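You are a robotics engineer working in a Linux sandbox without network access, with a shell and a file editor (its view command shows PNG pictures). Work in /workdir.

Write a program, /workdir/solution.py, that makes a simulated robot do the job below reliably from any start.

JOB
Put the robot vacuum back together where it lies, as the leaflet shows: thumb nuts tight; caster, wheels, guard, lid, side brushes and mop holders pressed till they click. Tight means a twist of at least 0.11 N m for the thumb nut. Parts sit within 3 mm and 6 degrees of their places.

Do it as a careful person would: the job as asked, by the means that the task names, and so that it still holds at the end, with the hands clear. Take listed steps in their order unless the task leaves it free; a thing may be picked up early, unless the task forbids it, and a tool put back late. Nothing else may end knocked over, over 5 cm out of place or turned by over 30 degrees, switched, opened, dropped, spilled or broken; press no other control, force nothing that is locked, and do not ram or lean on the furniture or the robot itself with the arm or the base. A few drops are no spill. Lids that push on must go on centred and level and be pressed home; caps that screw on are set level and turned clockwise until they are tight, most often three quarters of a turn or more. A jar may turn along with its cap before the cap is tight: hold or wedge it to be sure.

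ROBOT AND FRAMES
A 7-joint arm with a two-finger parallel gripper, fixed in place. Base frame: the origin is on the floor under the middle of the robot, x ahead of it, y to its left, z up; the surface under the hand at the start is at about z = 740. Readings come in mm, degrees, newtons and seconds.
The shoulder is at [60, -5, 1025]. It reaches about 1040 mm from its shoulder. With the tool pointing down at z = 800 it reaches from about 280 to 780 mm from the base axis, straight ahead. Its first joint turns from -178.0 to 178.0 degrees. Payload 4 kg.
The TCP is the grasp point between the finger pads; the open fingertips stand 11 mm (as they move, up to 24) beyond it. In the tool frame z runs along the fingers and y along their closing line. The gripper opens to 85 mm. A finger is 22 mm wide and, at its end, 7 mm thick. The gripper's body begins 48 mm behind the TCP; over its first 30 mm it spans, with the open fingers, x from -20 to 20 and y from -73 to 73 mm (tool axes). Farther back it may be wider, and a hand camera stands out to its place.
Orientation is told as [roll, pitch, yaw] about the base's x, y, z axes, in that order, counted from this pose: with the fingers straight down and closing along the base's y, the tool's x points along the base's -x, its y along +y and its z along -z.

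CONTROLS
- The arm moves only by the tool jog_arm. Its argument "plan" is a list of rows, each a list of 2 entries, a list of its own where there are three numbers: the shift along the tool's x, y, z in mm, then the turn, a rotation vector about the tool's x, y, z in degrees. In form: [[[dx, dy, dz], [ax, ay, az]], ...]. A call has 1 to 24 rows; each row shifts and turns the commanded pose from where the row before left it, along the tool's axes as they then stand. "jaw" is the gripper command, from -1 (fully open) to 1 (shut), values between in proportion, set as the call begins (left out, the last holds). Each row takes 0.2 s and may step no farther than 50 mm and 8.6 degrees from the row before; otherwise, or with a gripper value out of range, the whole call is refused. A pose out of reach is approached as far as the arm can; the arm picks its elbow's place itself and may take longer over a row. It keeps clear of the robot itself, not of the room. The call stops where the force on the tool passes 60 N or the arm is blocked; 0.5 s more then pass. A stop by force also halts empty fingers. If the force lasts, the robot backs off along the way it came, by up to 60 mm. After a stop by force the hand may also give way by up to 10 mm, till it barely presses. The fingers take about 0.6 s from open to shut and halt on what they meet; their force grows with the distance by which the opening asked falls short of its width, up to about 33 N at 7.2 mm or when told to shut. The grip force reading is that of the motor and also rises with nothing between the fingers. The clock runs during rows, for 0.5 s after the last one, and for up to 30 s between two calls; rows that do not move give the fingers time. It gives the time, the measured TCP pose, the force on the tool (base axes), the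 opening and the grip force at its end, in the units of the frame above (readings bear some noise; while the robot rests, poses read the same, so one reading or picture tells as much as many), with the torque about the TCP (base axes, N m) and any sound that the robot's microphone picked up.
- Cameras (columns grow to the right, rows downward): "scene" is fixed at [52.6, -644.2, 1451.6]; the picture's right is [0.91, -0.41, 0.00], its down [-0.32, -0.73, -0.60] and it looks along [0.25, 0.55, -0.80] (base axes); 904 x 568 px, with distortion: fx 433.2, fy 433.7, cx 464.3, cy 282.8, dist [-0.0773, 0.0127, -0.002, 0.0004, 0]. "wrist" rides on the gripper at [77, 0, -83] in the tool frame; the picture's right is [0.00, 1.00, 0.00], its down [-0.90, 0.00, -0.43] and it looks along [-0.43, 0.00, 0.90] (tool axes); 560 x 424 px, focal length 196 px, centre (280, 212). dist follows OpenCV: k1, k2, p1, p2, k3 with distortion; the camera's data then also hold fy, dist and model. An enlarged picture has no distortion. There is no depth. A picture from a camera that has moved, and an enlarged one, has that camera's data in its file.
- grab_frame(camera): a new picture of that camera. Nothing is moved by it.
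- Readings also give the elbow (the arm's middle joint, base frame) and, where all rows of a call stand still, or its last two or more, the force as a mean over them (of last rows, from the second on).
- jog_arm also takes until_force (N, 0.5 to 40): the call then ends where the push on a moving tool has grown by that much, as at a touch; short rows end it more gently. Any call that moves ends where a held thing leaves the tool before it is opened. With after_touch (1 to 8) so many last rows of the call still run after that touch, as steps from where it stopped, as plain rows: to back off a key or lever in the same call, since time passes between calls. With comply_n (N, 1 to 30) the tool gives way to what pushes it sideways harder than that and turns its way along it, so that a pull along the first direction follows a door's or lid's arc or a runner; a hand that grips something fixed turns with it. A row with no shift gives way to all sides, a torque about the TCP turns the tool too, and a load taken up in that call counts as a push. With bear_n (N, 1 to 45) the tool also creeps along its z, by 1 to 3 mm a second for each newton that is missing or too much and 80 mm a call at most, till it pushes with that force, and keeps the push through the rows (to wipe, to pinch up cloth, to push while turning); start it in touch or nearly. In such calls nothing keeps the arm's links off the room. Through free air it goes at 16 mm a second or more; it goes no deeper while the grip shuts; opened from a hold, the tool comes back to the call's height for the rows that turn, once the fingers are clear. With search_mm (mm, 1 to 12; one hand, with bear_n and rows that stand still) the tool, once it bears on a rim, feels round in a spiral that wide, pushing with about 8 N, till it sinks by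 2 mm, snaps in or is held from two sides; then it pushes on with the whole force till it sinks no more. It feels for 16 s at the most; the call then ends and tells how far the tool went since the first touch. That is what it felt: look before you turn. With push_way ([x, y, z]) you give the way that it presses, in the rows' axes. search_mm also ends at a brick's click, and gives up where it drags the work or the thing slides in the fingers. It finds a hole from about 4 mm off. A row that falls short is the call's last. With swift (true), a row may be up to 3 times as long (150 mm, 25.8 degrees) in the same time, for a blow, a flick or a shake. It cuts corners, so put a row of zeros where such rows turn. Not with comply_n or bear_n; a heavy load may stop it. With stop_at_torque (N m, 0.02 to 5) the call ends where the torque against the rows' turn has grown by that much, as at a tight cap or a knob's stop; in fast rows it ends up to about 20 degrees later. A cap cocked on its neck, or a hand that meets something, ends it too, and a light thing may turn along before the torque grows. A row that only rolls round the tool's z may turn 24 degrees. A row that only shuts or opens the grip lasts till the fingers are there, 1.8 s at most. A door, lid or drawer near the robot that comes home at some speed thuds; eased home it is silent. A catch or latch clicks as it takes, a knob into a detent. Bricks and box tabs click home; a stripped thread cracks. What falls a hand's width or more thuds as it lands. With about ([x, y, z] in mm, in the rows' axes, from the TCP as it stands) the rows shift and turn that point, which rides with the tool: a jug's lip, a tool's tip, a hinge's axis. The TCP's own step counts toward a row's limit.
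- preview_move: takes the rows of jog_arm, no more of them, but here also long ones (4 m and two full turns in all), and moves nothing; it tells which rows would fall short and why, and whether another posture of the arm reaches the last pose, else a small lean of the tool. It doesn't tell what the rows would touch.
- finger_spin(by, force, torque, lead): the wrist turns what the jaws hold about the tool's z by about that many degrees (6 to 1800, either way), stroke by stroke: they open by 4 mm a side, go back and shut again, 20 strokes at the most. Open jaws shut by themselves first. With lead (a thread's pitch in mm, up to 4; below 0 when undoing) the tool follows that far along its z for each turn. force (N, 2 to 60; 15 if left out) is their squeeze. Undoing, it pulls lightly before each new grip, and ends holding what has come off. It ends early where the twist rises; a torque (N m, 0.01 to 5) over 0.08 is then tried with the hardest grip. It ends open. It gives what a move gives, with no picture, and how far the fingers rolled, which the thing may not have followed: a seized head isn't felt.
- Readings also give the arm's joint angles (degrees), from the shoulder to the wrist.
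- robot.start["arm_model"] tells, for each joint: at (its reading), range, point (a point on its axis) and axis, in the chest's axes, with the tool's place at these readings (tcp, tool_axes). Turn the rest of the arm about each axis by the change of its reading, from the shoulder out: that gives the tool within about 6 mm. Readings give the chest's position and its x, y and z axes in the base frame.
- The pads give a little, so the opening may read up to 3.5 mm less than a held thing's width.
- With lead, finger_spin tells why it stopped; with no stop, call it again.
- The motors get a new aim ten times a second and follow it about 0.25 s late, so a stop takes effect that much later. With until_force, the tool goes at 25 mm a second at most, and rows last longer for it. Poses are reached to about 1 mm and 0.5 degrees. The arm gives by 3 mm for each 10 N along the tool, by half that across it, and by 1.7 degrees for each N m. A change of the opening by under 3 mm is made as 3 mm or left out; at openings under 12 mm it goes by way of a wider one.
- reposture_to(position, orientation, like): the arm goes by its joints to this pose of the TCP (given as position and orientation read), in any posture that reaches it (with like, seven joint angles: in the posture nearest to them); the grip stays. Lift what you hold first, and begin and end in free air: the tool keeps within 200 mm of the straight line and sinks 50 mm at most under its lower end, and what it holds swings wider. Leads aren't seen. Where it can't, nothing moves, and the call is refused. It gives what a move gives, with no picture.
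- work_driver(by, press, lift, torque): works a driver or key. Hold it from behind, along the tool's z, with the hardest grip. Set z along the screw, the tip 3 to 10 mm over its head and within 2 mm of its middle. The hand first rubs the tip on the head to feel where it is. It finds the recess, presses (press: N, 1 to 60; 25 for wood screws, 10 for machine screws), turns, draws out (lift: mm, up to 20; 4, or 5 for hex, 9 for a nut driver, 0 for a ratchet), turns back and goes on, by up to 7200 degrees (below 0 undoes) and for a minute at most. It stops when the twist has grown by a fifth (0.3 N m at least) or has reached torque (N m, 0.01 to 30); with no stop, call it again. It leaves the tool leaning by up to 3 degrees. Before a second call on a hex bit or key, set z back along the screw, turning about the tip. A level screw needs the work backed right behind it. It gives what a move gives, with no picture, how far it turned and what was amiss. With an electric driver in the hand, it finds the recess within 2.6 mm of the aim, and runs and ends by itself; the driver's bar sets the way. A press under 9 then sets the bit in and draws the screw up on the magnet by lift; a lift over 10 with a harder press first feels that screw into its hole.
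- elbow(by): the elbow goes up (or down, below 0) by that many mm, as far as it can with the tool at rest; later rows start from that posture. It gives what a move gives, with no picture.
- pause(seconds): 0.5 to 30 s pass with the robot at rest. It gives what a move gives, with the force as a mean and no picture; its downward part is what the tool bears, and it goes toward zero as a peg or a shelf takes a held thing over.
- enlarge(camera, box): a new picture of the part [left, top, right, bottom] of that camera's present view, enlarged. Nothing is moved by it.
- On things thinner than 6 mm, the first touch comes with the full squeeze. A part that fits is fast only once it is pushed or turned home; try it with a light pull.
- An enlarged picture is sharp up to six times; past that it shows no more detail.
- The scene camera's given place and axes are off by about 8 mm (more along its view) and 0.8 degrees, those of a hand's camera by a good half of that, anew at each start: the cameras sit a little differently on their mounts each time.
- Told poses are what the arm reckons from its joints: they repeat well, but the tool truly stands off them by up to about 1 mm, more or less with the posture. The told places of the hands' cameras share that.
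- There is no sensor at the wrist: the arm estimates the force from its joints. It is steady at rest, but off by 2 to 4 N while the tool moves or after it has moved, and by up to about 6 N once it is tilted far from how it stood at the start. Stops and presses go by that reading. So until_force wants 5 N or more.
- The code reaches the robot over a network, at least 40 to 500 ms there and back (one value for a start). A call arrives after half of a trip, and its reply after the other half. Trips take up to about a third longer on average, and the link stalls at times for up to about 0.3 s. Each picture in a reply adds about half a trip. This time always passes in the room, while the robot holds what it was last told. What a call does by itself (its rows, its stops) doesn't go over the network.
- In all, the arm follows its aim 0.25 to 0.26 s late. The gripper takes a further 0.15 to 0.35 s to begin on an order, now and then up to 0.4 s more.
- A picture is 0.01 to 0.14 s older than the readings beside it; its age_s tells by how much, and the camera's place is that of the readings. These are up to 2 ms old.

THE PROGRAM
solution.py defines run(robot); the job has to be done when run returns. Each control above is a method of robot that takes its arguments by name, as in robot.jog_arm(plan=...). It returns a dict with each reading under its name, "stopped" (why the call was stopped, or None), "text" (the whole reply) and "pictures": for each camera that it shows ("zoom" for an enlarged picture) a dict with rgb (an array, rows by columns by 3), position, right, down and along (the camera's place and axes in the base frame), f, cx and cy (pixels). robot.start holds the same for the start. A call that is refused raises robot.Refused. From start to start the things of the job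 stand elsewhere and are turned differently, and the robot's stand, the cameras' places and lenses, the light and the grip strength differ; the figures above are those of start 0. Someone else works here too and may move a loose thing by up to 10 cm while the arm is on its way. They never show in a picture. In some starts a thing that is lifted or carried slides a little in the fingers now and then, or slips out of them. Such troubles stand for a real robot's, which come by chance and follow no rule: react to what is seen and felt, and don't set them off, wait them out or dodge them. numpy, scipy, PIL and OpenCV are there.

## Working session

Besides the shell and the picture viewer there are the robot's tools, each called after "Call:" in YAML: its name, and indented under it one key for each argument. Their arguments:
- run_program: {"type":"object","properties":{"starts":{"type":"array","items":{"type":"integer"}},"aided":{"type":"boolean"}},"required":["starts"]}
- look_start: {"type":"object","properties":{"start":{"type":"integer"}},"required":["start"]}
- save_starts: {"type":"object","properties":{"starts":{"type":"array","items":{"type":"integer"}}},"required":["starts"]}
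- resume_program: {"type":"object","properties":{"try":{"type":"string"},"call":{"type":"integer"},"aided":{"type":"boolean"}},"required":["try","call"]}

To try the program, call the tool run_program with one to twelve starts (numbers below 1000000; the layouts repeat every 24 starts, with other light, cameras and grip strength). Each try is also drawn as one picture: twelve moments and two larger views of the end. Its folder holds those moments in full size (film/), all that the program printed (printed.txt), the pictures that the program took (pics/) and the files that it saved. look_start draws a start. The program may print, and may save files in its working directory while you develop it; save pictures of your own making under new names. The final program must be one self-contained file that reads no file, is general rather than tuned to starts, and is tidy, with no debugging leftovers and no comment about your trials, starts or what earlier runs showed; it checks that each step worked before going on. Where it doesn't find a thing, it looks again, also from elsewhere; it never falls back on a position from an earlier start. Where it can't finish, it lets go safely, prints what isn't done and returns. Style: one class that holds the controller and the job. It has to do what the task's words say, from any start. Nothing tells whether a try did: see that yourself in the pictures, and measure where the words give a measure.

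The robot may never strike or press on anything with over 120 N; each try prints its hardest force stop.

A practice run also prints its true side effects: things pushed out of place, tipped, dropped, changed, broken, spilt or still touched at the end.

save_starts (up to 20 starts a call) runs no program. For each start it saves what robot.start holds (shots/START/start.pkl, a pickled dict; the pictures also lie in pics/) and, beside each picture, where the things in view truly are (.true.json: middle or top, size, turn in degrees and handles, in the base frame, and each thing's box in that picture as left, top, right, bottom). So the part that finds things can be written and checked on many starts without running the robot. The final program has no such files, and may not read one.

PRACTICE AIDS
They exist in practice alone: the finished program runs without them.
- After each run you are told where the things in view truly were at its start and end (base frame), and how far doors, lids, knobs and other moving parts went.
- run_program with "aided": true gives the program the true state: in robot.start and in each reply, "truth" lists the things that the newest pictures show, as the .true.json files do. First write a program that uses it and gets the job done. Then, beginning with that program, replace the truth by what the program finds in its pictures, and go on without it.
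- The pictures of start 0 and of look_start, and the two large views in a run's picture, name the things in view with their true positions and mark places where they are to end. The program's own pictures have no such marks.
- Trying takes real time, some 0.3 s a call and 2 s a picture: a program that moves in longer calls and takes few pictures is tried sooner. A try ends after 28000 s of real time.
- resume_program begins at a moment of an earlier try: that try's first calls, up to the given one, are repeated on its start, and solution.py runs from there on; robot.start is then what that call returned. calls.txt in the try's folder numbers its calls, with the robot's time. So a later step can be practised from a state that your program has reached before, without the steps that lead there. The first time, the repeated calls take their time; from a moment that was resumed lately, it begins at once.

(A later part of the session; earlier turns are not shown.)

View /workdir/dev/ends_032.png

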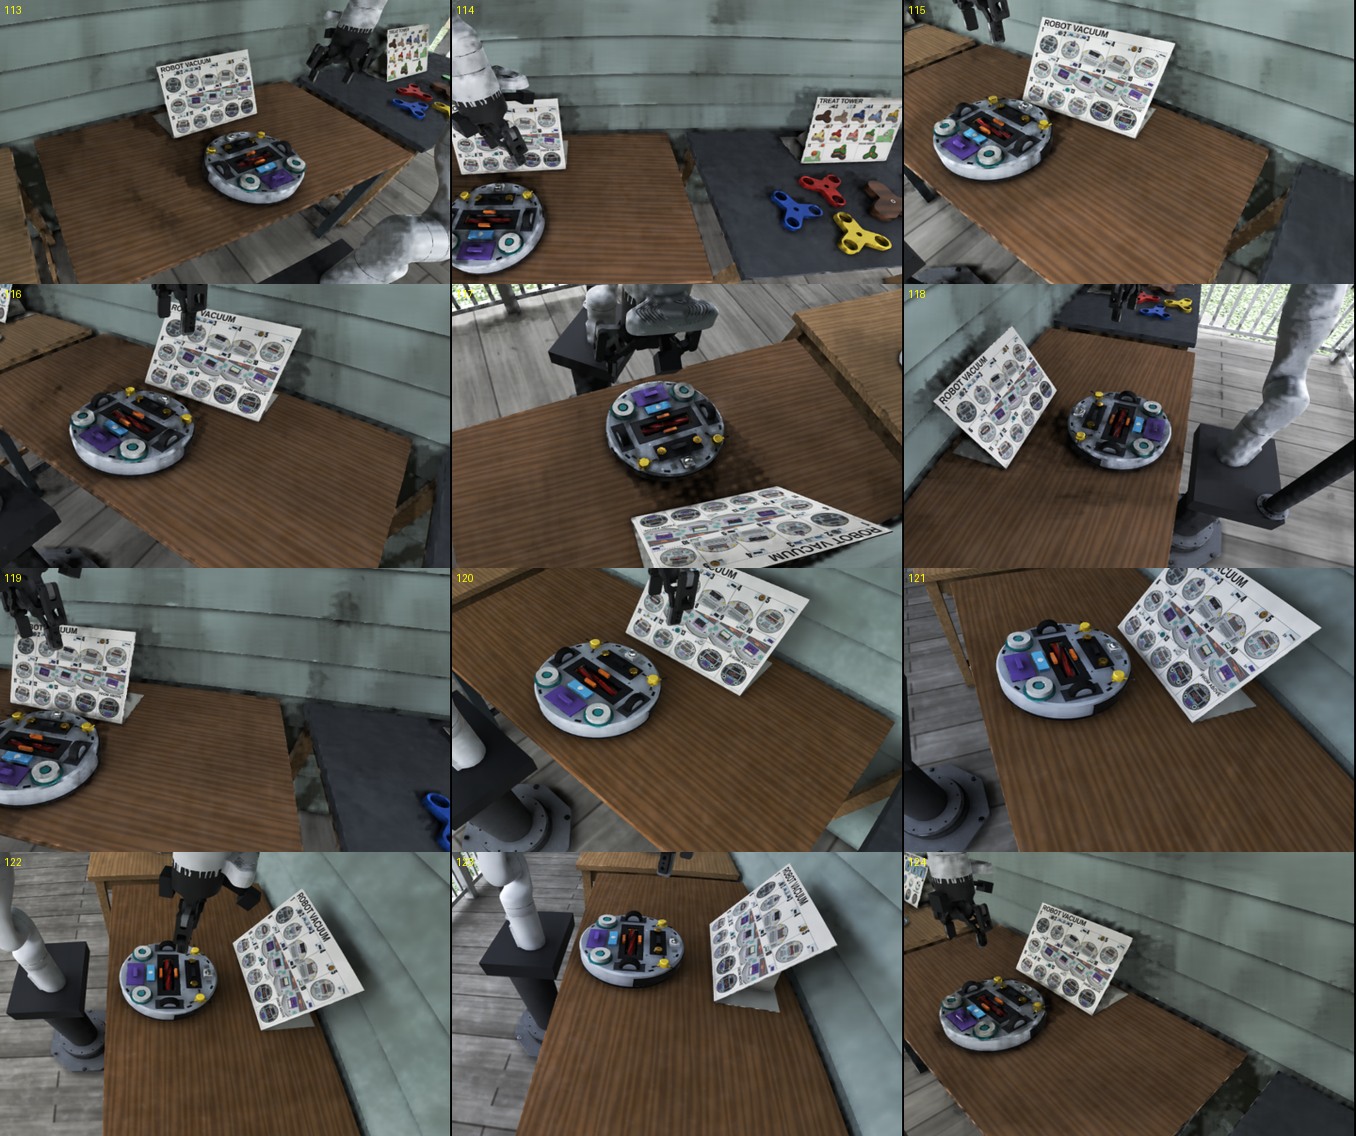

